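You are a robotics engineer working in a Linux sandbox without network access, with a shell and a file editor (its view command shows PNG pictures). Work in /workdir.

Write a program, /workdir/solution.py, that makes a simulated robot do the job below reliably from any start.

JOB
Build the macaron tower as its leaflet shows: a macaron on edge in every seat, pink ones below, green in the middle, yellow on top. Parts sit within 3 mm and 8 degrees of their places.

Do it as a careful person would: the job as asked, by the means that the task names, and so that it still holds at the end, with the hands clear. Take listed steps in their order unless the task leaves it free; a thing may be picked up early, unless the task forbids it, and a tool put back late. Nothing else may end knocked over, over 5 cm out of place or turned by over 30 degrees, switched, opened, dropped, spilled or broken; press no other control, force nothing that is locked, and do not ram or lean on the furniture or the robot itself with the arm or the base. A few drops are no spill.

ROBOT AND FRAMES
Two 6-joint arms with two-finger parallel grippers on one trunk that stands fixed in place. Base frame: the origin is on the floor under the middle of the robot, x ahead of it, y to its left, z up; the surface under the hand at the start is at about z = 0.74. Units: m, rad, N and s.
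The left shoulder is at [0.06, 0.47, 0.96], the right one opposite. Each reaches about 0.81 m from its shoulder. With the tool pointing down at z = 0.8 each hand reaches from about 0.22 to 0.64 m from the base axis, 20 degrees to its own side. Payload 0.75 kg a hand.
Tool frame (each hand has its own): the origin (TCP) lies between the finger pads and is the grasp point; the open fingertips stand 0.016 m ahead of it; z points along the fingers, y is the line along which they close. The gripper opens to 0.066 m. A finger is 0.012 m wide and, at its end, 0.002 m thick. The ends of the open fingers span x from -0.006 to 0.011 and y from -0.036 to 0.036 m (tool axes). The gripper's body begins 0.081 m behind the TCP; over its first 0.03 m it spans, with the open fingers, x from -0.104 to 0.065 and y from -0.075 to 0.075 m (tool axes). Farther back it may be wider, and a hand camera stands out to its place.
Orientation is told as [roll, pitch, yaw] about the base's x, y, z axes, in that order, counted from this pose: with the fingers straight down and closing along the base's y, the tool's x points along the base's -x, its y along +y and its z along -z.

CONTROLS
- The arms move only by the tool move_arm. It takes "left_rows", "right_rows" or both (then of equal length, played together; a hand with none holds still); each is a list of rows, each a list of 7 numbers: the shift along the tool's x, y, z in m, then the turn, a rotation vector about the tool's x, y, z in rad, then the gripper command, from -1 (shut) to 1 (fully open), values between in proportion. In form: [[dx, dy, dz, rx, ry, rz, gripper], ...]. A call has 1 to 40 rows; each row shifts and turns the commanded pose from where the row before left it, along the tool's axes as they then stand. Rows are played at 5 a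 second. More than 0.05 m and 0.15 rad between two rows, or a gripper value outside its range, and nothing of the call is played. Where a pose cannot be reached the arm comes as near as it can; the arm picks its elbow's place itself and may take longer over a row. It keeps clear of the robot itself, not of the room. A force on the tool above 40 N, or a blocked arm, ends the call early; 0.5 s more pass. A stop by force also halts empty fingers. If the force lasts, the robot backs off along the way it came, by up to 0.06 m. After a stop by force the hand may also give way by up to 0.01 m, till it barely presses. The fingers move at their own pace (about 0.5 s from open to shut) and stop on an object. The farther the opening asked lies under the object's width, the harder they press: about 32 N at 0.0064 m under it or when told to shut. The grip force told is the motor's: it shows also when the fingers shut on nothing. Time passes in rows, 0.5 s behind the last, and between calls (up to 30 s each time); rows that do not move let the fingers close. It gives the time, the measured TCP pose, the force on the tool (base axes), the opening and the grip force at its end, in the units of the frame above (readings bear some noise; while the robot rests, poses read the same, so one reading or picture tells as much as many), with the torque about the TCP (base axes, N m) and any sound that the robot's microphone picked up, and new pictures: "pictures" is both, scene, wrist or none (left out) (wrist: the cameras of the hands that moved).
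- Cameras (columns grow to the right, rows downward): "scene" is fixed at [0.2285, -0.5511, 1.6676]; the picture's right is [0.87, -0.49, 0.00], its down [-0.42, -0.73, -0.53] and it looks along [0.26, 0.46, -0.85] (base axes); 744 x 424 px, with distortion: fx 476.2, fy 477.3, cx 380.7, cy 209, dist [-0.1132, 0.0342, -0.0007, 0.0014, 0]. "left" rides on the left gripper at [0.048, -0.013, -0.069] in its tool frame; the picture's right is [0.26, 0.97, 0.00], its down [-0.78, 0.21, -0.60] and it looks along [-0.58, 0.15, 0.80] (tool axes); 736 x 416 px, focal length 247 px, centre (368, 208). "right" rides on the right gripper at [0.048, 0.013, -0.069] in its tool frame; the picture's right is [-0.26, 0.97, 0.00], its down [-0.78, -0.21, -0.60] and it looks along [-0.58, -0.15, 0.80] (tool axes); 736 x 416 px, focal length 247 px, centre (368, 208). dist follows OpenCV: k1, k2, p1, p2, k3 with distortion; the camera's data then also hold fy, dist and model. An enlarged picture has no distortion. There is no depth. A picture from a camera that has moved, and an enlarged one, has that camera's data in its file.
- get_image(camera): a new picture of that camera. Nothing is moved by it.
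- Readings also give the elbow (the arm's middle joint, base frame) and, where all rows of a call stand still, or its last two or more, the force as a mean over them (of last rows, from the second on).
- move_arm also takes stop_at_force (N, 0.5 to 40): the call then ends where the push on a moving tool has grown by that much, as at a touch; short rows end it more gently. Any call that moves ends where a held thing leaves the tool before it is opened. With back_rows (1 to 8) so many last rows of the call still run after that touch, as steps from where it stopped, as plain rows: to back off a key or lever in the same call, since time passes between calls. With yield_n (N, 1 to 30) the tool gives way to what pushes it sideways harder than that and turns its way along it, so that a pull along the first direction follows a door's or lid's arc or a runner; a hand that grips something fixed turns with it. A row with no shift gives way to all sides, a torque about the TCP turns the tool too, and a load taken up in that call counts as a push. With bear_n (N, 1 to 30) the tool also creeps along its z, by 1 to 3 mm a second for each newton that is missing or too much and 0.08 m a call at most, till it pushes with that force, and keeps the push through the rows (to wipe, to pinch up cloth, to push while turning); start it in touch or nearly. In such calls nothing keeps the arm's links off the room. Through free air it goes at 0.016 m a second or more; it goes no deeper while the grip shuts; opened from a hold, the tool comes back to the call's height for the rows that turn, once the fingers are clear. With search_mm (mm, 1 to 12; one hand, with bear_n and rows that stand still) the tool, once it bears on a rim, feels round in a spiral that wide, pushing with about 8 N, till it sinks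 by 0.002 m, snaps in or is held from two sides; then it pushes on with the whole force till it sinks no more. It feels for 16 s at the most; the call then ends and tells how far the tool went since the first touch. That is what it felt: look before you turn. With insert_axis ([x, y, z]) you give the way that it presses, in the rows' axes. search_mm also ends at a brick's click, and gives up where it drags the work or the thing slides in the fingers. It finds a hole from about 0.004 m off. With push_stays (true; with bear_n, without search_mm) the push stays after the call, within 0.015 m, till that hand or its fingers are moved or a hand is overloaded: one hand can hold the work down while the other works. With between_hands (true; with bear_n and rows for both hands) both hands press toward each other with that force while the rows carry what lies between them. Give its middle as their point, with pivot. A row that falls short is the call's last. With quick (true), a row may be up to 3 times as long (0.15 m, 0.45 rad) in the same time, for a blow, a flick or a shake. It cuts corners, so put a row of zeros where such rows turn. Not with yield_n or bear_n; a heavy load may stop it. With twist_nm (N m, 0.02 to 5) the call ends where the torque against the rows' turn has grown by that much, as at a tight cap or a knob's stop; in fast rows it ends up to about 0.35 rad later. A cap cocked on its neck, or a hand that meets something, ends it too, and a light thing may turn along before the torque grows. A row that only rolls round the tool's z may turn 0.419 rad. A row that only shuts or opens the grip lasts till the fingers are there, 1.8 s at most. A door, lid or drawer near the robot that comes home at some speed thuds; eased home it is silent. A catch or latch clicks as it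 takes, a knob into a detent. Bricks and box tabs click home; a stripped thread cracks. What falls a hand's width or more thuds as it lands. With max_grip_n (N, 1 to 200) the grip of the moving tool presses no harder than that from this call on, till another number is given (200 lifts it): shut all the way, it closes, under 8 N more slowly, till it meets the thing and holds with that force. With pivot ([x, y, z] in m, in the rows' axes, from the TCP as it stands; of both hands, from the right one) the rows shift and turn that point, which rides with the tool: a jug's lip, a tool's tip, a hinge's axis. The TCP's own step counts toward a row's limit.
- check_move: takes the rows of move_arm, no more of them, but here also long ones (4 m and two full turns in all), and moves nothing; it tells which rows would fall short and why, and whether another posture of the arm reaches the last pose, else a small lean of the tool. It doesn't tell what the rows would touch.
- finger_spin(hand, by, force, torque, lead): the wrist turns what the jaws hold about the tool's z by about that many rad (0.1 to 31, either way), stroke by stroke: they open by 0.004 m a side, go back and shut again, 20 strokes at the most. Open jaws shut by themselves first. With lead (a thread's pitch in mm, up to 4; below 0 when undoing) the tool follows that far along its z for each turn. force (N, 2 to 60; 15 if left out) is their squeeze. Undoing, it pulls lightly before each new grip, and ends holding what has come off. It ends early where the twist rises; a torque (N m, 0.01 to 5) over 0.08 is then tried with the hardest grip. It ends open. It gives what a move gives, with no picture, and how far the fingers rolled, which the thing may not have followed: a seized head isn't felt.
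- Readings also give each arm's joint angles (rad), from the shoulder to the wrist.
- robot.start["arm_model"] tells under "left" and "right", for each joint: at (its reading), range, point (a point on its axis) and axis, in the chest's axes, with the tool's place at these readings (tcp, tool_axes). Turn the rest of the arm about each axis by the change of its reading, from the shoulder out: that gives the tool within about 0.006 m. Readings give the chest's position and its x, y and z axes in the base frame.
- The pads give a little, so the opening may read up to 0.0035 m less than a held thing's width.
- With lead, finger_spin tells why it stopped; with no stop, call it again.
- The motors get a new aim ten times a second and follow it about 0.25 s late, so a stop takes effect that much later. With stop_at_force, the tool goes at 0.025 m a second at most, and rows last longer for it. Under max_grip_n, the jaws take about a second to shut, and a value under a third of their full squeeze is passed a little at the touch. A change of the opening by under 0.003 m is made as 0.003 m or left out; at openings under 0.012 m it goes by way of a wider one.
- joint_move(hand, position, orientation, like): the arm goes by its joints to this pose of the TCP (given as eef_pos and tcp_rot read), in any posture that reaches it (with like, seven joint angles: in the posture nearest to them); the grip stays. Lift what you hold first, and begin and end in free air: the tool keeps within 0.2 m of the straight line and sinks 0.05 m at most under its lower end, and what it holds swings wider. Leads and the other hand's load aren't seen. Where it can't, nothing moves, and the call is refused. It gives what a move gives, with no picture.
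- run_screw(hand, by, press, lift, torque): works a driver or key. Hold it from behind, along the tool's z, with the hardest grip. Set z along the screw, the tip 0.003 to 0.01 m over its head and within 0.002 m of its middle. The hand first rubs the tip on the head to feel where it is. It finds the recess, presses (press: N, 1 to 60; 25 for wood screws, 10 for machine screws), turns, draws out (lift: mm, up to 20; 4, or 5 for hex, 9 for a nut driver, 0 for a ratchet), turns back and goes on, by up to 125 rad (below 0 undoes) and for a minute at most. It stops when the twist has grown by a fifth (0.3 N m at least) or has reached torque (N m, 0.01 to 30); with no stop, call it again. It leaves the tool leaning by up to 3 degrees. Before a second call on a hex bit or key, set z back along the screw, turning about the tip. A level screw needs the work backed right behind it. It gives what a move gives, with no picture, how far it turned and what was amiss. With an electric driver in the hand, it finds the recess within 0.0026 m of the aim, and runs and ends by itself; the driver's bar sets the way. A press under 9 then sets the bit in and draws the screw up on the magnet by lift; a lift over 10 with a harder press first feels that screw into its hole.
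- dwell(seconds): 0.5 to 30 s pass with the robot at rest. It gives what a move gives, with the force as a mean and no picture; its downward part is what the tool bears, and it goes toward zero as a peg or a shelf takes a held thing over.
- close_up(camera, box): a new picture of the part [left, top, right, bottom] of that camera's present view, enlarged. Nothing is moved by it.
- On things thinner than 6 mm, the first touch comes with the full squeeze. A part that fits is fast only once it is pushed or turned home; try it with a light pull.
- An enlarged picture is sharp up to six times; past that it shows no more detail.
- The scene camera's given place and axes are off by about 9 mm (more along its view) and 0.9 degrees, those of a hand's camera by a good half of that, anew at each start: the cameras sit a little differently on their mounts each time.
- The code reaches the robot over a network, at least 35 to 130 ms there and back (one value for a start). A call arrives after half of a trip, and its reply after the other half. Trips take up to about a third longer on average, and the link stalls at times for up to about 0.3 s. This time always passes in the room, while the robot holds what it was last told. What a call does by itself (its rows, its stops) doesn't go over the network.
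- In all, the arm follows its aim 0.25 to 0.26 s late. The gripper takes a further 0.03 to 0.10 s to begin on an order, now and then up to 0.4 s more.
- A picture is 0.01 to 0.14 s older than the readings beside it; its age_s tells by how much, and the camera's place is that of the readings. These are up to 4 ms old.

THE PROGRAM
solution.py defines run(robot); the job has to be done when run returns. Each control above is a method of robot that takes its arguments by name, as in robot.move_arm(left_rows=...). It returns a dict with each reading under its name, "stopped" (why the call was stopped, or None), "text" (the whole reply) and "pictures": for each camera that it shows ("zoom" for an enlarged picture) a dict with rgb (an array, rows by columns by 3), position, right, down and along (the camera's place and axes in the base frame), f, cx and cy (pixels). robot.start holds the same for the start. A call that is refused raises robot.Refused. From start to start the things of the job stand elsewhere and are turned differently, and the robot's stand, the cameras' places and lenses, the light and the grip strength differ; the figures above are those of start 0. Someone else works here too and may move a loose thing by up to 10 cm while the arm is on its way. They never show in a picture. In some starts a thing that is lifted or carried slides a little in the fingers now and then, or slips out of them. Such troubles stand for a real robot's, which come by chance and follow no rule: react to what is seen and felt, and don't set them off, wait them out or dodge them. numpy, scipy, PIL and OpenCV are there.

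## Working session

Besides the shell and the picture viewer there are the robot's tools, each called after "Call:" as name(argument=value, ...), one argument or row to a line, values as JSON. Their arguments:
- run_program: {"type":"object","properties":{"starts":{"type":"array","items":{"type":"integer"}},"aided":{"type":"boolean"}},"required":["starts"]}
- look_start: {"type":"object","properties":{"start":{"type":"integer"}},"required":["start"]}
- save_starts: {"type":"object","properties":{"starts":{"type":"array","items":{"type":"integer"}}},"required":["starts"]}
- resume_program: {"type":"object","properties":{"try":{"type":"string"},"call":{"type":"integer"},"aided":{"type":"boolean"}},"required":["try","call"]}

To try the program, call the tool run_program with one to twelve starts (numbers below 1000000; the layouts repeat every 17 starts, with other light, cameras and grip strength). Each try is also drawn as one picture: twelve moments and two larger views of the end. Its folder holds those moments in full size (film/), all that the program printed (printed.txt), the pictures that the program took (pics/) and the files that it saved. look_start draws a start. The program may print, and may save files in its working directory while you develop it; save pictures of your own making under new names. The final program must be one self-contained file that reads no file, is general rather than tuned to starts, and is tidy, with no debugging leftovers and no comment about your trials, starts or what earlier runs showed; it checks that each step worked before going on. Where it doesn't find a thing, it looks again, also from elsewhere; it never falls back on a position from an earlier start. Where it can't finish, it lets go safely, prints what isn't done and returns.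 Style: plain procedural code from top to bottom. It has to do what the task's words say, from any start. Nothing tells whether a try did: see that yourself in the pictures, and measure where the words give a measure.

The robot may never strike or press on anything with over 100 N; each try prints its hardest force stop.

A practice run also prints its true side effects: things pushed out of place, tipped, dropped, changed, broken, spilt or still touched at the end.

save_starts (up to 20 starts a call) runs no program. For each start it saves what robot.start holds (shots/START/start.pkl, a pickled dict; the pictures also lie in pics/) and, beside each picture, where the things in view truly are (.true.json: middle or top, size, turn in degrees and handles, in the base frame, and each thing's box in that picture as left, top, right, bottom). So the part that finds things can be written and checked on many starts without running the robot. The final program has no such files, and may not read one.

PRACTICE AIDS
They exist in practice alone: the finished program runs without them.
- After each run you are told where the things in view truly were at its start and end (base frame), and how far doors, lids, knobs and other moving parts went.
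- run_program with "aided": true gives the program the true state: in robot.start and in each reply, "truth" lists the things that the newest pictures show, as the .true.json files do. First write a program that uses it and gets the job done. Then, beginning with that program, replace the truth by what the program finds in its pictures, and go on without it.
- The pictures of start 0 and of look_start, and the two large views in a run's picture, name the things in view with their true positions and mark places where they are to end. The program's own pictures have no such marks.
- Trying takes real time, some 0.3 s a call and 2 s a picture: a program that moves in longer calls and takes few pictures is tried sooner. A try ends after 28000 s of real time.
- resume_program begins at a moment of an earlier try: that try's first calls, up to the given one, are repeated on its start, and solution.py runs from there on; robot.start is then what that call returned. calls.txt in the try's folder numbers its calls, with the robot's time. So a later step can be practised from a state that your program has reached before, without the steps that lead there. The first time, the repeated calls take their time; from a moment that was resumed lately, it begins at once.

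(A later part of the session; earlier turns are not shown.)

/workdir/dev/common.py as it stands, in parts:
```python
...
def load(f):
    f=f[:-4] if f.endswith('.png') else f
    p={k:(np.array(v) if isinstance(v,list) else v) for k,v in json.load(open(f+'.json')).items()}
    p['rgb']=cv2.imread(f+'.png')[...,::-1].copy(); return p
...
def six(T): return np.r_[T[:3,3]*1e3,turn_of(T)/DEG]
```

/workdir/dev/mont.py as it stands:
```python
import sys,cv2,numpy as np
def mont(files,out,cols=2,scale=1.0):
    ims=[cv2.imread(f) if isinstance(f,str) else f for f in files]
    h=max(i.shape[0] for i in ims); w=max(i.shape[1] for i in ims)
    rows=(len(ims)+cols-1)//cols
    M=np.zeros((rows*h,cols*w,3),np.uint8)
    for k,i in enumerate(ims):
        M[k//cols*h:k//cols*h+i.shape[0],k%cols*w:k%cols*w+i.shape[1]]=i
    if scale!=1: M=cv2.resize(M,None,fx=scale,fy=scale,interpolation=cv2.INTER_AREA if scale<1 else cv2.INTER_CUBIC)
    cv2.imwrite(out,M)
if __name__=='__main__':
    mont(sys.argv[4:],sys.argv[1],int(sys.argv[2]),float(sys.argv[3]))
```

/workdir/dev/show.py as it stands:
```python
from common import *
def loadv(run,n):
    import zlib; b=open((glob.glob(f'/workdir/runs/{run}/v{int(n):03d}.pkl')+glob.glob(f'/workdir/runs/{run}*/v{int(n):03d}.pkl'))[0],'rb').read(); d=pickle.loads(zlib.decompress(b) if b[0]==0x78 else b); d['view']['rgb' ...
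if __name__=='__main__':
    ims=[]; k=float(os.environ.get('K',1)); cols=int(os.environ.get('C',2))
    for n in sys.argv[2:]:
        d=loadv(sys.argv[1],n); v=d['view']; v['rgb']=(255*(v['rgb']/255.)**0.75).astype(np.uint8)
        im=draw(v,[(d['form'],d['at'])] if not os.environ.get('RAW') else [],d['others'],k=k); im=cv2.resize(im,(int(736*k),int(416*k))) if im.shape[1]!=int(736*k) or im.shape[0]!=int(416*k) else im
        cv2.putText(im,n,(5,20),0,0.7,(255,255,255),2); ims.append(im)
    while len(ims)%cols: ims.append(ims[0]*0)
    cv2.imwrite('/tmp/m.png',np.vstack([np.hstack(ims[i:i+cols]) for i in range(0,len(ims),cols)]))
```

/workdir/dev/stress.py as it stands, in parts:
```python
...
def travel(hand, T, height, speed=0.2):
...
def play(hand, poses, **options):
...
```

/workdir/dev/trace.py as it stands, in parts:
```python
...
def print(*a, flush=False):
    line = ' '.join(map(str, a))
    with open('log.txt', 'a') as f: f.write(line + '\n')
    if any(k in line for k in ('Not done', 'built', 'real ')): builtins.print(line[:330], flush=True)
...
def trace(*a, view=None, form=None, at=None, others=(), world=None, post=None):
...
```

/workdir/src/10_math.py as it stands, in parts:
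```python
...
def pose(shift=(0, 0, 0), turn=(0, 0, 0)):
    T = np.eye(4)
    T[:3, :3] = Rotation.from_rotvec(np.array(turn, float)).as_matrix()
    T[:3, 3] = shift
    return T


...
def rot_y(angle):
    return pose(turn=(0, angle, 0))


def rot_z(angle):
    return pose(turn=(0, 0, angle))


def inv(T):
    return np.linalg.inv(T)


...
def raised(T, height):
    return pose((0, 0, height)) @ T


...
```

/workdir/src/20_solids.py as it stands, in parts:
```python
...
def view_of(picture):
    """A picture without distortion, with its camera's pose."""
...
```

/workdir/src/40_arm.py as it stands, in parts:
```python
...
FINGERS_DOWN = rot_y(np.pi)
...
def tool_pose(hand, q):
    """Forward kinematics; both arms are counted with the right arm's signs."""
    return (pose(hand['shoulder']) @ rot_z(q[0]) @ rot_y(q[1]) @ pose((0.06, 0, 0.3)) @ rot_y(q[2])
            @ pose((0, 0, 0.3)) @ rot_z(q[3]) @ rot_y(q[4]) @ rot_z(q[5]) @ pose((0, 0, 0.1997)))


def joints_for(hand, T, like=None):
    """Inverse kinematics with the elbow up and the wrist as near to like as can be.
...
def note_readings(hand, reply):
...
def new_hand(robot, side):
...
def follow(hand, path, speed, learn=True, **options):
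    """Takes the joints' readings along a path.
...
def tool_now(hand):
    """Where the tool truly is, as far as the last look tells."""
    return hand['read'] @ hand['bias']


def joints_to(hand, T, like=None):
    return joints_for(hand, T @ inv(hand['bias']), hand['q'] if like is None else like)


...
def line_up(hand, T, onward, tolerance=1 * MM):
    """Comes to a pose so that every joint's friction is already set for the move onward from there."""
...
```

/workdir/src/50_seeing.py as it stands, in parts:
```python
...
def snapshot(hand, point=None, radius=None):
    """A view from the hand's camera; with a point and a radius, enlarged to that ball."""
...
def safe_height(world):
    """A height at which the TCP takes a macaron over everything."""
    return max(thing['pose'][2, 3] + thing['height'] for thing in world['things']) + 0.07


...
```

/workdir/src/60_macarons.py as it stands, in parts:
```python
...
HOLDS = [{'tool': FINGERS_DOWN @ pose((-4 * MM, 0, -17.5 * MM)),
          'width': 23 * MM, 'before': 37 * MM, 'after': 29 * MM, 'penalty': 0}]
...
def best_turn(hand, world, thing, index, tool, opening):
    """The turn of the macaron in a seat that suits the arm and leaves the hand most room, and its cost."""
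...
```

```bash
cd /workdir && cat dev/trace.py dev/stress.py dev/build.sh dev/resume.sh dev/ev.sh; ls dev; ls runs
```

```text
# ---- development only
import pickle, time, os, zlib, base64
np.set_printoptions(precision=3, suppress=True, linewidth=200)
_T = {'n': 0, 'calls': 0, 'clock': 0, 'truth': None, 't0': time.time()}
_RESUME = None
import builtins
def print(*a, flush=False):
    line = ' '.join(map(str, a))
    with open('log.txt', 'a') as f: f.write(line + '\n')
    if any(k in line for k in ('Not done', 'built', 'real ')): builtins.print(line[:330], flush=True)
def _fmt(x):
    if isinstance(x, np.ndarray) and x.shape == (4, 4):
        return '[%s | %s]' % (' '.join('%.1f' % v for v in x[:3, 3] * 1e3), ' '.join('%.1f' % v for v in turn_of(x) / DEG))
    if isinstance(x, (float, np.floating)): return '%.4g' % x
    return str(x).replace('\n', '')
class _Pk(pickle.Pickler):
    def persistent_id(s, o):
        if isinstance(o, _Spy): return 'robot'
        for k in ('BASE', 'MIDDLE', 'TOP', 'RACK'):
            for f in ('shape', 'seats'):
                if o is globals()[k][f]: return k + ' ' + f
        if isinstance(o, np.ndarray) and o.ndim == 3 and o.dtype == np.uint8: return 'img %d %d' % o.shape[:2]
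def trace(*a, view=None, form=None, at=None, others=(), world=None, post=None):
    tag = ''
    if post is not None: world = post
    if world is not None:
        with open('ck%04d.pkl' % _T['calls'], 'wb') as f: _Pk(f).dump(world)
    if view is not None:
        _T['n'] += 1; tag = 'v%03d' % _T['n']
        at = a[2] if at is None else at
        with open(tag + '.pkl', 'wb') as f:
            small = lambda F: {'hulls': [(p.astype(np.float32), m, r) for p, m, r in F['hulls']], 'edges': F['edges'].astype(np.float32)}
            f.write(zlib.compress(pickle.dumps(dict(jpg=cv2.imencode('.png', view['rgb'])[1], view={k: view[k] for k in ('pose', 'f', 'centre')}, form=small(form), at=at, others=[(small(blank(F)), T) for F, T in others], what=str(a[:2]), truth=_T['truth'])), 1))
    print('%4d %4.0fs' % (_T['calls'], _T['clock']), *map(_fmt, a), tag, flush=True)
    if post is not None and _T['truth'] and _POST: _post(post)
_POST = True
def _post(world):
    """True state: every macaron against the nearest true seat."""
    seen = {}; robot = world['robot'].r
    for cam in ('scene', 'left', 'right'):
        _T['calls'] += 1
        for t in robot.get_image(camera=cam).get('truth') or []: seen[(t['name'], tuple(t['centre']))] = t
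    seats = []
    for t in seen.values():
        K = {'tower base': BASE, 'middle tier': MIDDLE, 'top tier': TOP}.get(t['name'])
        if K:
            print('   true', t['name'], t['centre'], t['yaw'], t['tilt'])
            seats += [(K['name'], pose((*t['centre'][:2], t['foot_top_z'][0])) @ rot_z(t['yaw'] * DEG) @ S) for S in K['seats']]
        if t['name'] == 'macaron rack': seats += [('rack', pose((*t['centre'][:2], TABLE)) @ rot_z((t['yaw'] + 90) * DEG) @ S) for S in SLOTS]
    seats += [('rack', r['pose'] @ S) for r in world['racks'] for S in SLOTS]
    out = []
    for t in seen.values():
        if t['name'] == 'macaron' and seats:
            d, n = min((norm(S[:3, 3] - t['centre']) * 1e3, n) for n, S in seats)
            out.append('%s %.1f/%d' % (n[0], d, min(t['tilt'], 180 - t['tilt'])) if d < 3 or (n == 'rack' and d < 22 and abs(t['centre'][2] - 0.768) < 0.002) else '?? %s %s tilt %s' % (t['centre'], t['yaw'], t['tilt']))
    print('   TRUE macarons', len(out), sorted(o for o in out if o[0] != 'r'), flush=True)
def _moved(truth):
    for t in truth:
        if t['name'] == 'macaron': continue
        key = t['name'] + (' L' if t['name'] == 'macaron rack' and t['centre'][1] > 0 else '')
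        old = _T.setdefault('things', {}).get(key); _T['things'][key] = t
        if old and 'centre' in t and (norm(np.subtract(old['centre'][:2], t['centre'][:2])) > 0.004 or t.get('tilt') != old.get('tilt') and abs(t.get('tilt', 0) - old.get('tilt', 0)) > 5):
            print('%4d      MOVED' % _T['calls'], key, old['centre'], old.get('yaw'), '->', t['centre'], t.get('yaw'), t.get('tilt'), flush=True)
class _Spy:
    def __init__(s, r): s.r = r; s.start = r.start; s.Refused = r.Refused
    def __getattr__(s, n):
        def f(**k):
            _T['calls'] += 1
            r = getattr(s.r, n)(**k); _T['clock'] = r.get('clock', _T['clock'])
            if r.get('truth'): _T['truth'] = r['truth']; _moved(r['truth'])
            extra = [l for l in r['text'].split('\n') if l and not l.startswith(('clock', 'left_', 'right_', 'chest', 'left joints', 'right joints'))]
            if n in ('move_arm', 'joint_move') and (extra or r['stopped']): trace('!!!', r['stopped'], extra)
            return r
        return f
_run = run
def run(robot):
    spy = _Spy(robot)
    if _RESUME:
        import io
        class U(pickle.Unpickler):
            def persistent_load(s, p):
                p = p.split()
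                return spy if p[0] == 'robot' else np.zeros((int(p[1]), int(p[2]), 3), np.uint8) if p[0] == 'img' else globals()[p[0]][p[1]]
        _T['calls'] = _RESUME[0]
        globals().get('_experiment', lambda w: (w.setdefault('out of reach', []), finish(w, build(w))))(U(io.BytesIO(zlib.decompress(base64.b64decode(_RESUME[1])))).load())
    else: _run(spy)
    print('real %.0f s, cpu %.0f s' % (time.time() - _T['t0'], time.process_time()))
# ---- development only: lets macarons go in mid-carry to try out the recovery
_DROP = {'p': 0.13, 'dice': None, 'arm': False, 'tiers': 0.0}
_travel = travel
def travel(hand, T, height, speed=0.2):
    if _DROP['dice'] is None: _DROP['dice'] = np.random.default_rng(int(abs(hand['given'].sum() + hand['mount'].sum()) * 1e7) + _T['calls'])
    if hand['held'] is not None and hand.get('_tag') is not hand['taken']:
        hand['_tag'] = hand['taken']
        if hand['load'] is MACARON:
            _DROP['arm'] = not _DROP.get('just') and _DROP['dice'].random() < _DROP['p']
        else:
            _DROP['arm'] = not _DROP.get('tier', {}).get(id(hand['load'])) and _DROP['dice'].random() < _DROP['tiers']
            _DROP.setdefault('tier', {})[id(hand['load'])] = True
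        _DROP['just'] = _DROP['arm']
    return _travel(hand, T, height, speed)
_play = play
def play(hand, poses, **options):
    if _DROP['arm'] and hand['held'] is not None and len(poses) > 8:
        _DROP['arm'] = False
        k = int(_DROP['dice'].integers(1, len(poses)))
        _play(hand, poses[:k]); grip = hand['grip']
        hand['grip'] = float(np.clip(2 * (hand['opening'] + 0.006) / FULL_OPENING - 1, -1, 1)); _play(hand, (poses[k:] + poses[-1:] * 3)[:3])
        trace('DROP', k, len(poses), tool_now(hand)[:3, 3])
        hand['grip'] = grip; _play(hand, [hand['command']] * 3); hand['held'] = None
        return False
    return _play(hand, poses, **options)
#!/bin/bash
cd /workdir; cat src/*.py dev/trace.py "$@" > solution.py; python3 -m py_compile solution.py
#!/bin/bash
# resume.sh RUN CALL [extra files]
cd /workdir; R=$1; C=$2; shift 2
python3 -c "
import zlib,base64
print('_RESUME = (%d, %r)'%($C, base64.b64encode(zlib.compress(open('runs/$R/ck%04d.pkl'%$C,'rb').read()))))" > /tmp/resume_blob.py
dev/build.sh /tmp/resume_blob.py "$@"
#!/bin/bash
# ev.sh RUN : the troubles of a run, briefly
awk '/ plan /{plan=$0} / target /{t=$0; if (plan !~ /plan (left|right) 0 0\./ && plan !~ /plan (left|right) [5-8] 1\./) print t} / plan /{if ($0 !~ /plan (left|right) 0 0\./ && $0 !~ /plan (left|right) [5-8] 1\./) print} /DROP|BADLY|BLOCKED|TAKE FAILED|TIER FAILED|left the tool|out of reach|force/{print substr($0,1,130)} /PUT FAILED/{if ($5>0) print} /TRUE mac/{ if (match($0,/\?\?[^\x27]*/)) print "        ", substr($0,RSTART,RLENGTH)} /STRAY\?/{ n=NF; if ($(n-2)>0.45) print}' /workdir/runs/$1/log.txt | cut -c1-140
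an6.py
an6_2.pkl
an7.py
ba.py
ba2.pkl
ba2.py
ba3.pkl
ba3.py
ba4.py
ba5.py
ba6.py
ba_poses.pkl
balib.py
build.sh
ck.py
common.py
crop.py
e1.py
e10.py
e11.py
e2.py
e3.py
e4.py
e5.py
e6.py
e7.py
e8.py
e9.py
ev.sh
fin0.py
fin1.py
fin2.pkl
fin2.py
fin3.py
fin4.py
fit0.py
held_data.py
layouts.py
lib0.py
m1.jpg
mont.py
old_solids.py
resume.sh
show.py
stats.py
stress.py
t_drift.py
t_held.py
t_held2.py
t_held3.py
t_loc.py
t_mac.py
t_mac2.py
t_plan.py
t_plan2.py
t_scene.py
t_seat.py
t_shift.py
t_stray.py
t_tilt.py
t_tint.py
t_track.py
t_truth.py
trace.py
002_start1
003_start3
004_start2
005_start3
006_start3
007_start3
008_start3
009_start2
010_start4
010_start5
011_start4
012_start4
013_start4
014_start4
015_start4
016_start4
017_start4
018_start4
019_start1
019_start2
019_start3
019_start4
019_start5
019_start6
020_start4
021_start0
021_start1
021_start2
021_start3
022_start10
022_start11
022_start12
022_start13
022_start14
022_start15
022_start4
022_start5
022_start6
022_start7
022_start8
022_start9
023_start10
023_start14
023_start7
023_start9
024_start14
024_start15
024_start7
024_start9
025_start17
025_start18
025_start19
025_start20
025_start21
025_start22
025_start23
025_start24
```

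```bash
cd /workdir && cat dev/t_drift.py dev/ck.py dev/common.py dev/t_plan2.py; sed -n 1,70p runs/025_start19/log.txt | cut -c1-200; head -40 runs/025_start19/calls.txt | cut -c1-200
```

```text
import re,sys,glob,numpy as np
np.set_printoptions(precision=2,suppress=True,linewidth=200)
def P(l):
    m=re.search(r'\[([-\d. ]+)\|([-\d. ]+)\]',l); return np.array((m[1]+m[2]).split(),float)
n=np.linalg.norm
for d in sorted(sum((glob.glob(f'/workdir/runs/{r}*') for r in sys.argv[1:]),[])):
    L=[l for l in open(d+'/log.txt').read().split('\n') if 'MOVED' not in l]; D=[];E=[];N=[];c=0
    for i,l in enumerate(L):
        if ' lined ' in l and ' look ' in L[i+1]:
            j=i+2 if ' miss ' in L[i+2] else i+3
            if ' miss ' in L[j] and n(P(L[i+1])[:3])<0.4 and n(P(L[i+1])[3:])<0.3: D.append(P(L[j])[:3]-P(l)[:3])
        if ' miss ' in l: c+=1
        if ' end ' in l: E.append(P(l)[:3]); N.append(c); c=0
    D=np.array(D);E=np.array(E)
    print(d[-11:],len(D),'drift pct',np.percentile(n(D,axis=1),[50,75,90,100]),'end xy',np.percentile(n(E[:,:2],axis=1),[50,75,90,100]),'end y',np.percentile(abs(E[:,1]),[50,90]),'looks',np.percentile(N,[50,90]))
from show import *
class U(pickle.Unpickler):
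    def persistent_load(s, p):
        p = p.split()
        return None if p[0] == 'robot' else np.zeros((int(p[1]), int(p[2]), 3), np.uint8) if p[0] == 'img' else globals()[p[0]][p[1]]
def cks(run): return {int(f[-8:-4]):U(open(f,'rb')).load() for f in sorted(glob.glob(f'/workdir/runs/{run}*/ck*.pkl'))}
if __name__=='__main__':
  for side in (0,1):
    for run in sys.argv[1:]:
      for n,w in cks(run).items():
        h=w['hands'][side]; j=np.delete(h['reply'][h['side']+'_joint angles'],2)*np.where([1,0,0,1,0,1],-h['sign'],1)
        print(n,h['side'],(h['lag'].T*1e3).round().astype(int).tolist(),'bias',six(h['bias']).round(1),'q-j',((h['q']-j)*1e3).round(1))
import json,pickle,glob,sys,os,time
sys.path.insert(0,'/workdir/dev')
from mont import mont
def _load_src(upto=99):
    return ''.join(open(f).read() for f in sorted(glob.glob('/workdir/src/*.py')) if int(os.path.basename(f)[:2])<=upto)
def trace(*a,**k): pass
exec(compile(_load_src(),'src','exec'),globals())
np.set_printoptions(precision=3,suppress=True,linewidth=170)
def load(f):
    f=f[:-4] if f.endswith('.png') else f
    p={k:(np.array(v) if isinstance(v,list) else v) for k,v in json.load(open(f+'.json')).items()}
    p['rgb']=cv2.imread(f+'.png')[...,::-1].copy(); return p
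def draw(view,things,others=(),k=1.0,img=None,col=(0,0,255)):
    im=cv2.resize(view['rgb'][...,::-1],None,fx=k,fy=k,interpolation=cv2.INTER_CUBIC) if img is None else img
    for i,(form,T) in enumerate(things):
        p=outline(view,form,T,[*others,*things[:i],*things[i+1:]])[:,:3]
        for u in (project(view,apply(T,p))[0]+0.5)*k-0.5: cv2.circle(im,(int(round(u[0])),int(round(u[1]))),1 if k>1.6 else 0,col,-1)
    return im
def six(T): return np.r_[T[:3,3]*1e3,turn_of(T)/DEG]
from ck import *
run,n=sys.argv[1],int(sys.argv[2]); w=cks(run)[n]
tier,colour={4:(w['base'],'pink'),6:(w['middle'],'green'),8:(w['top'],'yellow')}[w['step']]
for h in w['hands']: h['bias']=np.eye(4)
src=[(t,k) for t in [*filter(is_stray,w['things']),*w['racks']] for k,c in enumerate(t['filled']) if c==colour][0]
print('source',(src[0]['pose']@src[0]['seats'][src[1]])[:3,3],(src[0]['pose']@src[0]['seats'][src[1]])[:3,1],'racks',[r['pose'][:3,3] for r in w['racks']],[r['filled'] for r in w['racks']])
TOO_HARD=99
for hand in w['hands']:
    for i,hold in enumerate(HOLDS):
        c=best_turn(hand,w,*src,hold['tool'],hold['before'])[1]
        if c>6: continue
        f=lambda t,ks:min([best_turn(hand,w,t,k,hold['tool'],hold['after'])[1] for k in ks] or [np.inf])
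        print(hand['side'],i,'take %.2f'%c,'seat %.2f'%f(tier,[k for k,c in enumerate(tier['filled']) if not c]),'racks',*['%.2f'%f(r,[k for k,c in enumerate(r['filled']) if not c]) for r in w['racks']],'spot',*['%.2f'%f(s,[0]) for s in free_spots(w)],flush=True)
print([s['pose'][:2,3] for s in free_spots(w)])
   0    0s ##### calibrating the cameras 
   1    0s calibrate left [1.0 -2.3 2.5 | 0.5 -0.2 0.0] 0.7626 
   2    0s calibrate right [-6.2 -3.5 4.8 | -0.3 0.1 0.2] 0.7311 
   2    0s ##### finding the parts 
  10   14s scene rack [458.1 218.4 754.2 | -0.8 -0.9 1.1] 0.6778 0.6715 v001
  12   14s scene rack [482.8 -298.4 759.3 | -0.7 -0.7 -12.2] 0.7245 0.7663 v002
  14   14s scene base [392.2 -31.8 749.8 | -0.2 -0.7 -22.9] 0.5868 0.5391 v003
  16   14s scene middle tier [723.0 274.0 754.0 | -0.7 -0.6 23.6] 0.67 0.7274 v004
  18   14s scene top tier [663.7 -188.0 754.8 | -0.4 -0.9 3.5] 0.7079 0.7302 v005
  18   14s ##### sorting the macarons 
  21   70s look rack [-26.3 38.3 1.7 | 3.6 0.1 -0.1] 0.8383 v006
  24   78s look rack [-19.4 16.3 0.3 | -0.8 -1.7 -3.3] 0.7876 v007
  24   78s shades [[-0.33   0.245 -0.314  0.236 -0.313  0.217  0.228 -0.326 -0.316] [ 0.21  -0.323  0.247 -0.283  0.244 -0.317 -0.29   0.247  0.229]] [[-0.153  0.406  0.046  0.387  0.056  0.066  0.404
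  24   78s ##### the base 
  26   84s look base [-25.7 15.7 -0.3 | 1.0 -1.9 -3.8] 0.6862 v008
  26   84s ##### the pink macarons 
  26   84s ===== pink 9 9 0 
  26   84s plan left 0 0.8101 
  30  102s look rack [1.5 8.3 3.1 | 3.1 -0.2 -0.5] 0.8326 v009
  30  102s miss [1.4 4.0 -79.5 | 2.9 0.5 0.1] 
  32  104s look rack [0.1 -0.8 0.2 | -0.4 0.0 -0.4] 0.7418 v010
  32  104s miss [-0.8 0.4 -3.0 | -0.6 0.1 -0.7] 
  38  111s lined [-0.2 0.4 2.0 | 0.1 0.0 0.0] 
  39  111s look rack [-0.1 -0.0 -0.4 | 0.1 0.0 -0.1] 0.7314 v011
  39  111s miss [0.3 0.7 2.6 | -0.1 0.2 0.0] 
  41  114s end [-1.1 -1.2 -1.0 | 0.1 -0.1 -0.1] 
  42  117s grip 0.0224 
  44  119s target base 2 0.5117 
  46  127s look base [1.0 8.1 -1.8 | 2.9 0.3 4.0] 0.715 v012
  46  127s held [-1.2 0.5 0.3 | 3.2 -0.0 1.7] [0.005 0.    0.017] 0.7031 v013
  46  127s miss [2.2 -7.1 -73.3 | -6.0 -0.0 2.1] 
  48  130s look base [-0.0 -0.1 0.8 | 0.0 -0.4 -0.3] 0.6962 v014
  48  130s held [-0.2 0.3 -0.5 | -0.1 -0.0 -1.8] [0.005 0.    0.018] 0.6898 v015
  48  130s miss [-2.0 -2.0 -2.7 | 0.2 -0.3 2.0] 
  54  138s lined [1.2 0.1 -0.5 | -0.2 0.2 -0.4] 
  55  138s look base [-0.1 -0.0 0.1 | -0.1 -0.1 -0.1] 0.6982 v016
  55  138s held [0.4 0.3 -0.0 | -1.1 0.0 2.1] [0.005 0.    0.018] 0.6795 v017
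  55  138s miss [-0.5 -1.1 -0.1 | 1.1 -0.2 -2.5] 
  61  145s lined [0.7 0.6 -0.1 | -0.1 0.2 0.1] 
  62  145s look base [-0.0 0.0 -0.3 | -0.0 0.1 -0.0] 0.7012 v018
  62  145s held [-0.2 0.5 0.0 | 0.8 -0.0 0.1] [0.005 0.    0.018] 0.6939 v019
  62  145s miss [-0.6 -1.1 -0.1 | -0.9 0.2 -0.1] 
  64  149s end [0.1 1.6 -0.9 | -0.1 0.0 0.1] 
  68  153s look base [0.2 -0.1 0.3 | 0.1 -0.1 0.2] 0.7043 v020
  68  153s seated base 2 [0.4 -0.5 0.4 | -1.6 0.0 -0.2] 0.6 1 0.8149 v021
  68  153s ===== pink 8 8 0 
  68  153s plan left 0 0.8015 
  71  161s look rack [-2.7 9.3 -0.5 | 3.1 0.2 0.3] 0.7862 v022
  71  161s miss [3.9 0.2 -83.4 | -3.1 0.7 0.4] 
  73  164s look rack [-0.4 -0.1 0.3 | -0.3 -0.1 -0.3] 0.6893 v023
  73  164s miss [-3.9 -5.8 -6.4 | 0.6 -0.3 -0.3] 
  77  168s lined [-0.5 -0.4 -0.5 | -0.2 0.0 -0.3] 
  78  168s look rack [-0.0 -0.3 -0.0 | -0.0 0.0 -0.0] 0.7015 v024
  78  168s miss [-1.8 -2.5 -0.5 | -0.1 -0.1 -0.3] 
  84  175s lined [-0.6 0.1 0.4 | -0.1 -0.1 -0.2] 
  85  175s look rack [0.3 0.0 -0.3 | 0.0 -0.0 0.0] 0.6962 v025
  85  175s miss [-2.1 -1.8 0.1 | 0.0 -0.3 -0.1] 
  87  178s lined [0.0 0.2 -0.2 | 0.2 -0.0 -0.0] 
  88  178s look rack [-0.2 0.2 -0.1 | -0.0 0.0 -0.0] 0.6873 v026
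  88  178s miss [-1.1 -1.6 0.1 | 0.3 -0.1 0.0] 
  90  181s end [-0.1 0.5 -0.2 | 0.2 -0.1 0.2] 
  91  184s grip 0.0228 
  93  186s target base 3 0.4932 
  95  194s look base [-0.1 7.6 -2.7 | 3.5 0.2 -0.2] 0.7433 v027
  95  194s held [0.0 0.1 -1.3 | -0.0 0.0 -0.9] [0.004 0.    0.019] 0.67 v028
  95  194s miss [-2.4 0.0 -69.1 | 1.7 2.9 1.6] 
  97  197s look base [0.2 -0.1 0.5 | -0.1 -0.1 -0.2] 0.7025 v029
  97  197s held [-0.1 0.1 0.2 | 0.0 0.0 -0.2] [0.004 0.    0.019] 0.6721 v030
  97  197s miss [0.5 0.8 -6.0 | -0.5 0.1 -0.1] 
 101  202s lined [-0.1 0.3 0.4 | -0.2 0.1 -0.1] 
1 0.1 s get_image
2 1.6 s get_image
3 3.5 s move_arm
4 4.3 s joint_move
5 8.2 s move_arm
6 9.2 s move_arm
7 10.1 s joint_move
8 13.9 s move_arm
9 14.0 s get_image
10 24.9 s close_up
11 25.9 s get_image
12 33.2 s close_up
13 34.2 s get_image
14 40.7 s close_up
15 43.1 s get_image
16 52.2 s close_up
17 53.6 s get_image
18 62.0 s close_up
19 66.1 s move_arm
20 69.6 s move_arm
21 69.7 s get_image
22 75.2 s move_arm
23 78.2 s move_arm
24 78.3 s get_image
25 84.1 s move_arm
26 84.2 s get_image
27 96.7 s move_arm
28 98.2 s move_arm
29 101.6 s move_arm
30 101.8 s get_image
31 104.2 s move_arm
32 104.4 s get_image
33 106.0 s move_arm
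34 107.0 s move_arm
35 108.0 s move_arm
36 109.2 s move_arm
37 110.2 s move_arm
38 111.2 s move_arm
39 111.4 s get_image
40 113.2 s move_arm
```

```bash
cd /workdir && cp -r src bak/src_025 && cat > dev/e12.py <<'EOF'
def _experiment(world):
    hand = world['hands'][0]; robot = hand['robot']; rack = world['racks'][0]
    k = rack['filled'].index('pink')
    hold = HOLDS[0]
    grasp = rack['seats'][k] @ best_turn(hand, world, rack, k, hold['tool'], hold['before'])[0] @ hold['tool']
    end = rack['pose'] @ grasp
    start = raised(end, 0.04)
    travel(hand, raised(end, 0.08), safe_height(world))
    def state(tag):
        trace(tag, inv(start) @ tool_now(hand), (hand['q'] - joints_to(hand, start)) * 1e3)
    for rep in range(4):
        follow(hand, [joints_to(hand, pose((0.004 * (-1) ** rep, 0.003, 0.012)) @ start)], 0.12)
        line_up(hand, start, end, 9)
        state('after')
        r = robot.get_image(camera='left')
        if rep == 0: trace(str({k: v for k, v in r.items() if k not in ('pictures', 'truth')}), r['pictures']['left'].keys())
        view = view_of(r['pictures']['left']); hand['read'] = view['pose'] @ inv(hand['given']); hand['q'] = joints_for(hand, hand['read'], hand['q'])
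        state('image')
        for _ in range(3):
            note_readings(hand, robot.dwell(seconds=0.5)); state('dwell')
        snapshot(hand); state('image')
        if rep % 2:
            play(hand, [hand['command']] * 2); state('still rows')
        note_readings(hand, robot.dwell(seconds=3)); state('dwell 3')
EOF
ls runs/025_start19/ck* | head -5; dev/resume.sh 025_start19 68 dev/e12.py
```

```text
runs/025_start19/ck0000.pkl
runs/025_start19/ck0002.pkl
runs/025_start19/ck0018.pkl
runs/025_start19/ck0024.pkl
runs/025_start19/ck0026.pkl
```

Call:
resume_program(
  try="025_start19",
  call=68,
  aided=true,
)

```text
start 19: the program ran to its end; ended at 201 s after 39 calls; force stops 0; side effects: none; picture: runs/026_start19/film.png
truly, at the start (base frame, m): tower base middle [0.364, -0.013, 0.78], turned -103.0 degrees; middle tier middle [0.694, 0.295, 0.774], turned 144.0 degrees; top tier middle [0.637, -0.168, 0.779], turned -116.0 degrees; macaron middle [0.383, 0.292, 0.768], turned -178.0 degrees; macaron middle [0.386, 0.188, 0.768], turned -179.0 degrees; macaron middle [0.43, 0.242, 0.768], turned -178.0 degrees; macaron middle [0.475, 0.295, 0.768], turned -178.0 degrees; macaron middle [0.476, 0.243, 0.768], turned -178.0 degrees; macaron middle [0.413, -0.266, 0.768], turned 168.0 degrees; macaron middle [0.469, -0.225, 0.768], turned 168.0 degrees; macaron middle [0.448, -0.327, 0.768], turned 168.0 degrees; macaron middle [0.493, -0.336, 0.768], turned 168.0 degrees; macaron middle [0.384, 0.24, 0.768], turned -178.0 degrees; macaron middle [0.432, 0.19, 0.768], turned -178.0 degrees; macaron middle [0.478, 0.191, 0.768], turned -178.0 degrees; macaron middle [0.424, -0.215, 0.768], turned 168.0 degrees
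truly, at the end (base frame, m): tower base middle [0.364, -0.013, 0.78], turned -103.0 degrees; middle tier middle [0.694, 0.295, 0.774], turned 144.0 degrees; top tier middle [0.637, -0.168, 0.779], turned -116.0 degrees; macaron middle [0.383, 0.292, 0.768], turned -179.0 degrees; macaron middle [0.368, 0.065, 0.779], turned 99.0 degrees; macaron middle [0.43, 0.241, 0.768], turned -179.0 degrees; macaron middle [0.475, 0.295, 0.768], turned -178.0 degrees; macaron middle [0.476, 0.243, 0.768], turned -178.0 degrees; macaron middle [0.413, -0.266, 0.768], turned 168.0 degrees; macaron middle [0.448, -0.327, 0.768], turned 168.0 degrees; macaron middle [0.493, -0.336, 0.768], turned 168.0 degrees; macaron middle [0.385, 0.24, 0.768], turned -179.0 degrees; macaron middle [0.432, 0.189, 0.768], turned 1.0 degrees; macaron middle [0.478, 0.191, 0.768], turned 0.0 degrees; macaron middle [0.424, -0.215, 0.768], turned 168.0 degrees; macaron middle [0.458, -0.276, 0.768], turned 168.0 degrees
real 159 s, cpu 1 s
```

```bash
cd /workdir && cut -c1-420 runs/026_start19/log.txt; tail -42 runs/026_start19/calls.txt | head -20
```

```text
  72  160s lined [-0.2 -0.2 1.2 | -0.3 0.1 0.1] 
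  72  160s after [-0.2 -0.2 1.2 | -0.3 0.1 0.1] [ 2.029  0.008  5.463 -4.746 -9.597  7.209] 
  73  160s {'stopped': None, 'text': 'taken', 'taken': ''} dict_keys(['position', 'right', 'down', 'along', 'f', 'cx', 'cy', 'age_s', 'rgb']) 
  73  160s image [-1.6 -2.2 1.2 | -0.2 0.0 0.1] [  4.543  -4.162  12.504  -3.478 -10.09    9.201] 
  74  161s dwell [-0.5 -0.3 1.4 | -0.2 0.1 0.1] [  1.399  -0.067   6.497  -3.535 -10.086   5.751] 
  75  162s dwell [-0.7 -0.3 1.4 | -0.2 0.1 0.1] [  1.139  -0.501   7.221  -3.534 -10.377   5.492] 
  76  164s dwell [-0.8 -0.2 1.5 | -0.2 0.1 0.1] [  0.769  -0.369   7.458  -3.534 -10.747   5.122] 
  77  164s image [-2.1 -2.2 1.4 | -0.2 -0.0 0.1] [  4.081  -4.378  13.611  -3.622 -10.083   9.025] 
  78  167s dwell 3 [-1.3 -0.2 1.7 | -0.2 -0.0 0.1] [ 0.637 -0.126  7.964 -4.837 -9.735  5.879] 
  81  171s lined [-0.6 -0.1 1.4 | 0.1 -0.3 -0.0] 
  81  171s after [-0.6 -0.1 1.4 | 0.1 -0.3 -0.0] [-0.266  4.387 -0.948 -0.862  1.909  0.251] 
  82  171s image [-1.7 -2.2 1.7 | 0.3 -0.4 0.1] [2.65  1.545 5.006 0.832 1.521 3.578] 
  83  172s dwell [-0.6 0.0 1.3 | 0.2 -0.3 -0.0] [-1.459  4.749 -2.004  1.514  3.561 -2.55 ] 
  84  173s dwell [-0.4 0.2 1.3 | 0.1 -0.3 -0.0] [-0.724  4.944 -2.335 -0.864  2.739 -0.205] 
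  85  174s dwell [-0.3 0.3 1.2 | 0.1 -0.3 -0.0] [-0.833  5.049 -2.967 -0.865  3.265 -0.315] 
  86  174s image [-1.4 -1.8 1.4 | 0.2 -0.3 0.1] [2.091 1.759 3.416 0.877 2.095 3.263] 
  87  175s still rows [-0.2 0.4 1.2 | 0.1 -0.3 0.1] [-0.945  5.384 -3.527 -0.858  3.492  0.569] 
  88  179s dwell 3 [-0.0 0.6 1.1 | 0.1 -0.2 0.1] [-1.422  5.389 -3.995 -0.212  3.075 -0.348] 
  91  182s lined [0.9 0.4 -0.1 | -0.1 0.2 -0.1] 
  91  182s after [0.9 0.4 -0.1 | -0.1 0.2 -0.1] [ 0.05  -0.049 -0.363  0.223 -4.057 -2.171] 
  92  182s image [-0.8 -1.4 0.1 | -0.1 0.0 -0.1] [ 3.007 -3.509  6.446 -1.803 -3.927  2.067] 
  93  183s dwell [0.4 0.7 0.1 | -0.2 0.1 -0.2] [-0.321  0.301 -0.042 -2.276 -3.455 -2.843] 
  94  184s dwell [0.2 0.7 -0.1 | -0.2 0.1 -0.2] [-0.581 -0.591  0.537 -2.275 -3.143 -3.105] 
  95  186s dwell [0.1 0.7 0.0 | -0.2 0.0 -0.2] [-0.187  0.285 -0.471 -3.586 -1.255 -1.825] 
  96  186s image [-1.2 -1.3 0.3 | -0.1 -0.0 -0.1] [ 2.451 -3.688  7.456 -2.569 -4.086  2.066] 
  97  189s dwell 3 [-0.3 0.8 0.1 | -0.2 0.0 -0.2] [-0.946 -0.238  0.855 -3.587 -2.06  -2.581] 
 100  193s lined [-0.2 -0.6 0.5 | 0.3 0.2 0.3] 
 100  193s after [-0.2 -0.6 0.5 | 0.3 0.2 0.3] [-2.065 -0.168  2.569  7.954 -2.649 -2.377] 
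 101  193s image [-1.3 -2.5 0.3 | 0.4 0.1 0.4] [ 0.193 -4.381  8.83  10.309 -2.908 -0.141] 
 102  194s dwell [-0.3 -0.7 0.7 | 0.4 0.2 0.3] [-2.915  0.43   2.491 10.352 -2.202 -4.862] 
 103  195s dwell [-0.5 -0.8 0.9 | 0.4 0.1 0.4] [-2.679  0.764  2.843  9.706 -2.027 -2.185] 
 104  196s dwell [-0.7 -0.8 1.0 | 0.4 0.1 0.4] [-2.94   0.561  3.638  9.711 -2.617 -2.454] 
 105  196s image [-1.9 -2.7 0.8 | 0.5 0.0 0.4] [-0.145 -3.787  9.855 10.713 -2.655 -0.258] 
 106  197s still rows [-1.0 -1.0 1.1 | 0.4 0.1 0.4] [-2.853 -0.095  5.189  9.719 -3.513 -2.379] 
 107  201s dwell 3 [-1.5 -1.1 1.5 | 0.5 0.0 0.4] [-3.711  0.968  5.252 10.809 -1.918 -3.971] 
real 159 s, cpu 1 s
66 151.6 s move_arm
67 152.8 s move_arm
68 153.0 s get_image
69 156.7 s move_arm
70 157.9 s move_arm
71 159.0 s move_arm
72 160.0 s move_arm
73 160.1 s get_image
74 161.3 s dwell
75 162.4 s dwell
76 163.5 s dwell
77 163.6 s get_image
78 167.3 s dwell
79 168.3 s move_arm
80 169.5 s move_arm
81 170.6 s move_arm
82 170.7 s get_image
83 171.8 s dwell
84 172.9 s dwell
85 174.0 s dwell
```

```bash
cd /workdir && cat > dev/e13.py <<'EOF'
def _experiment(world):
    hand = world['hands'][0]; robot = hand['robot']
    trace('given', hand['given'])
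    for x, y, z, yaw, tilt in ((0.35, 0.3, 0.95, 0, 0), (0.35, 0.3, 0.95, 1.5, 0), (0.35, 0.3, 0.95, -1.5, 0), (0.35, 0.3, 0.95, -2.8, 0), (0.55, 0.3, 0.92, 0, 0), (0.6, 0.3, 0.92, 0, 0.7), (0.35, 0.05, 1.03, 0, 0)):
        T = pose((x, y, z)) @ rot_z(yaw) @ rot_y(-tilt) @ FINGERS_DOWN
        travel(hand, T, z)
        r = robot.move_arm(left_rows=[[0, 0, 0, 0, 0, 0, hand['grip']]] * 2, pictures='wrist')
        note_readings(hand, r)
        cam = view_of(r['pictures']['left'])['pose']
        j = np.delete(r['left_joint angles'], 2) * np.where([1, 0, 0, 1, 0, 1], -hand['sign'], 1)
        fk = tool_pose(hand, j)
        cam2 = view_of(robot.get_image(camera='left')['pictures']['left'])['pose']
        trace((x, y, z, yaw, tilt), 'tool frame', inv(hand['read']) @ cam @ inv(hand['given']), 'base', (cam @ inv(hand['given']) - hand['read'])[:3, 3] * 1e3, 'get_image', inv(cam) @ cam2, 'fk-read', (fk - hand['read'])[:3, 3] * 1e3, 'fk->cam', inv(fk) @ cam)
EOF
dev/resume.sh 025_start19 68 dev/e13.py; cd dev; python3 - <<'EOF'
from common import *
for n in range(8):
    s=pickle.load(open(f'/workdir/shots/{n}/start.pkl','rb'))
    class R: start=s
    for side in ('left','right'):
        h=new_hand(R,side); j=np.delete(s[side+'_joint angles'],2)*np.where([1,0,0,1,0,1],-h['sign'],1); fk=tool_pose(h,j)
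        print(n,side,six(h['given']).round(1),six(inv(fk)@h['lens']['pose']).round(1),((fk-h['read'])[:3,3]*1e3).round(1), s['chest position'])
EOF
```

```text
0 left [ 46.8 -12.4 -68.9 -31.2 -23.9  72.4] [ 47.1 -12.1 -69.1 -31.3 -24.   72.3] [ 0.1 -0.4 -0.3] [-0.0001, -0.0002, 0.9601]
0 right [ 47.1  11.1 -69.5 -25.8 -33.3 100.8] [ 47.4  11.5 -69.  -25.7 -33.3 100.8] [ 0.4 -0.3  0.5] [-0.0001, -0.0002, 0.9601]
1 left [ 47.7 -11.8 -68.8 -31.1 -24.   72.4] [ 48.  -11.9 -69.2 -31.2 -24.   72.4] [ 0.2  0.  -0.4] [-0.0002, 0.0001, 0.96]
1 right [ 46.3  12.8 -69.  -25.6 -33.3 100.8] [ 46.1  12.6 -69.1 -25.7 -33.4 100.8] [-0.2  0.3 -0.2] [-0.0002, 0.0001, 0.96]
2 left [ 47.5 -12.1 -69.  -31.1 -24.   72.5] [ 48.2 -11.7 -68.6 -31.1 -23.9  72.5] [ 0.8 -0.5  0.3] [-0.0001, -0.0003, 0.9601]
2 right [ 46.8  12.1 -69.5 -25.6 -33.4 100.7] [ 46.9  12.  -70.  -25.7 -33.4 100.9] [-0.   0.1 -0.5] [-0.0001, -0.0003, 0.9601]
3 left [ 46.9 -12.7 -68.7 -31.1 -24.1  72.4] [ 47.1 -11.9 -68.5 -31.2 -23.9  72.4] [ 0.3 -1.   0.2] [0.0002, -0.0001, 0.9599]
3 right [ 47.4  11.5 -69.4 -25.6 -33.4 100.7] [ 48.   11.2 -69.6 -25.7 -33.5 100.8] [ 0.5  0.3 -0.3] [0.0002, -0.0001, 0.9599]
4 left [ 48.4 -12.9 -69.  -31.3 -23.9  72.5] [ 48.6 -12.6 -69.1 -31.3 -23.9  72.5] [ 0.2 -0.3 -0. ] [0.0001, 0.0001, 0.96]
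4 right [ 48.5  13.9 -69.5 -25.7 -33.3 100.9] [ 48.5  13.1 -69.3 -25.7 -33.3 101.1] [0.1 0.8 0.2] [0.0001, 0.0001, 0.96]
5 left [ 47.5 -13.1 -68.9 -31.1 -23.9  72.5] [ 47.9 -13.  -68.7 -31.1 -23.8  72.4] [ 0.5 -0.2  0.2] [-0.0001, 0.0001, 0.96]
5 right [ 49.1  12.4 -69.2 -25.6 -33.3 100.9] [ 49.6  12.1 -69.5 -25.7 -33.3 100.9] [ 0.5  0.3 -0.3] [-0.0001, 0.0001, 0.96]
6 left [ 47.2 -12.  -69.1 -31.2 -24.   72.4] [ 47.2 -11.5 -68.7 -31.3 -23.9  72.3] [ 0.  -0.7  0.3] [-0.0001, -0.0001, 0.9599]
6 right [ 46.9  12.5 -69.1 -25.7 -33.3 100.7] [ 47.   12.3 -69.8 -25.9 -33.5 100.8] [-0.2  0.2 -0.9] [-0.0001, -0.0001, 0.9599]
7 left [ 47.8 -13.6 -68.8 -31.2 -23.9  72.5] [ 47.7 -13.  -68.8 -31.2 -23.9  72.4] [-0.1 -0.6 -0. ] [-0.0001, 0.0, 0.96]
7 right [ 49.6  12.3 -69.4 -25.7 -33.3 100.8] [ 49.7  11.7 -69.  -25.6 -33.3 100.9] [0.2 0.7 0.4] [-0.0001, 0.0, 0.96]
```

Call:
resume_program(
  try="025_start19",
  call=68,
  aided=true,
)

```text
start 19: the program ran to its end; ended at 196 s after 21 calls; force stops 0; side effects: none; picture: runs/027_start19/film.png
truly, at the start (base frame, m): tower base middle [0.364, -0.013, 0.78], turned -103.0 degrees; middle tier middle [0.694, 0.295, 0.774], turned 144.0 degrees; top tier middle [0.637, -0.168, 0.779], turned -116.0 degrees; macaron middle [0.383, 0.292, 0.768], turned -178.0 degrees; macaron middle [0.386, 0.188, 0.768], turned -179.0 degrees; macaron middle [0.43, 0.242, 0.768], turned -178.0 degrees; macaron middle [0.475, 0.295, 0.768], turned -178.0 degrees; macaron middle [0.476, 0.243, 0.768], turned -178.0 degrees; macaron middle [0.413, -0.266, 0.768], turned 168.0 degrees; macaron middle [0.469, -0.225, 0.768], turned 168.0 degrees; macaron middle [0.448, -0.327, 0.768], turned 168.0 degrees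; macaron middle [0.493, -0.336, 0.768], turned 168.0 degrees; macaron middle [0.384, 0.24, 0.768], turned -178.0 degrees; macaron middle [0.432, 0.19, 0.768], turned -178.0 degrees; macaron middle [0.478, 0.191, 0.768], turned -178.0 degrees; macaron middle [0.424, -0.215, 0.768], turned 168.0 degrees
truly, at the end (base frame, m): tower base middle [0.364, -0.013, 0.78], turned -103.0 degrees; middle tier middle [0.694, 0.295, 0.774], turned 144.0 degrees; top tier middle [0.637, -0.168, 0.779], turned -116.0 degrees; macaron middle [0.383, 0.292, 0.768], turned -179.0 degrees; macaron middle [0.368, 0.065, 0.779], turned 99.0 degrees; macaron middle [0.43, 0.241, 0.768], turned -179.0 degrees; macaron middle [0.475, 0.295, 0.768], turned -178.0 degrees; macaron middle [0.476, 0.243, 0.768], turned -178.0 degrees; macaron middle [0.413, -0.266, 0.768], turned 168.0 degrees; macaron middle [0.469, -0.225, 0.768], turned 168.0 degrees; macaron middle [0.448, -0.327, 0.768], turned 168.0 degrees; macaron middle [0.493, -0.336, 0.768], turned 168.0 degrees; macaron middle [0.385, 0.24, 0.768], turned -179.0 degrees; macaron middle [0.432, 0.189, 0.768], turned 1.0 degrees; macaron middle [0.478, 0.191, 0.768], turned 0.0 degrees; macaron middle [0.424, -0.215, 0.768], turned 168.0 degrees
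real 38 s, cpu 1 s
```

```bash
cd /workdir && cut -c1-420 runs/027_start19/log.txt
```

```text
  68    0s given [48.3 -11.7 -68.9 | -31.2 -23.9 72.3] 
  71  161s (0.35, 0.3, 0.95, 0, 0) tool frame [0.1 -0.1 0.4 | -0.0 0.1 0.1] base [-0.096 -0.064 -0.41 ] get_image [0.0 0.0 -0.0 | -0.0 -0.0 -0.0] fk-read [ 0.246  0.061 -0.204] fk->cam [48.8 -11.8 -68.7 | -31.2 -24.0 72.4] 
  74  166s (0.35, 0.3, 0.95, 1.5, 0) tool frame [-1.7 -0.3 -0.1 | -0.0 0.0 0.0] base [0.443 1.671 0.095] get_image [0.0 0.0 -0.0 | 0.0 -0.0 -0.0] fk-read [ 0.223 -0.109  0.1  ] fk->cam [46.6 -11.8 -68.9 | -31.2 -23.9 72.3] 
  77  174s (0.35, 0.3, 0.95, -1.5, 0) tool frame [0.6 -1.6 0.2 | 0.1 -0.0 0.1] base [-1.672  0.428 -0.258] get_image [0.0 0.0 0.0 | -0.0 -0.0 0.0] fk-read [ 0.584  0.217 -0.017] fk->cam [48.8 -13.7 -68.7 | -31.1 -24.0 72.5] 
  80  179s (0.35, 0.3, 0.95, -2.8, 0) tool frame [-1.1 -2.0 0.0 | 0.1 -0.1 0.1] base [-1.696  1.519 -0.016] get_image [0.1 -0.1 -0.0 | 0.0 0.0 0.0] fk-read [ 0.378 -0.193 -0.014] fk->cam [47.0 -13.9 -68.9 | -31.2 -24.0 72.3] 
  83  186s (0.55, 0.3, 0.92, 0, 0) tool frame [0.1 -0.3 0.1 | -0.0 0.0 0.1] base [-0.067 -0.326 -0.101] get_image [0.0 0.0 -0.0 | 0.0 -0.0 0.0] fk-read [ 0.547 -0.528  0.337] fk->cam [48.9 -11.5 -68.6 | -31.2 -23.8 72.4] 
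  86  190s (0.6, 0.3, 0.92, 0, 0.7) tool frame [0.1 -0.2 -0.1 | -0.0 0.0 0.1] base [-0.116 -0.196  0.03 ] get_image [0.0 0.0 -0.0 | 0.0 0.0 0.0] fk-read [ 0.753  0.359 -0.367] fk->cam [48.7 -12.3 -69.8 | -31.2 -23.9 72.3] 
  89  196s (0.35, 0.05, 1.03, 0, 0) tool frame [-0.1 -0.3 0.1 | 0.0 0.1 0.1] base [ 0.059 -0.337 -0.124] get_image [-0.0 0.1 0.1 | 0.0 -0.0 -0.0] fk-read [ 0.365 -0.341  0.063] fk->cam [48.7 -11.7 -68.7 | -31.2 -23.9 72.4] 
real 38 s, cpu 1 s
```

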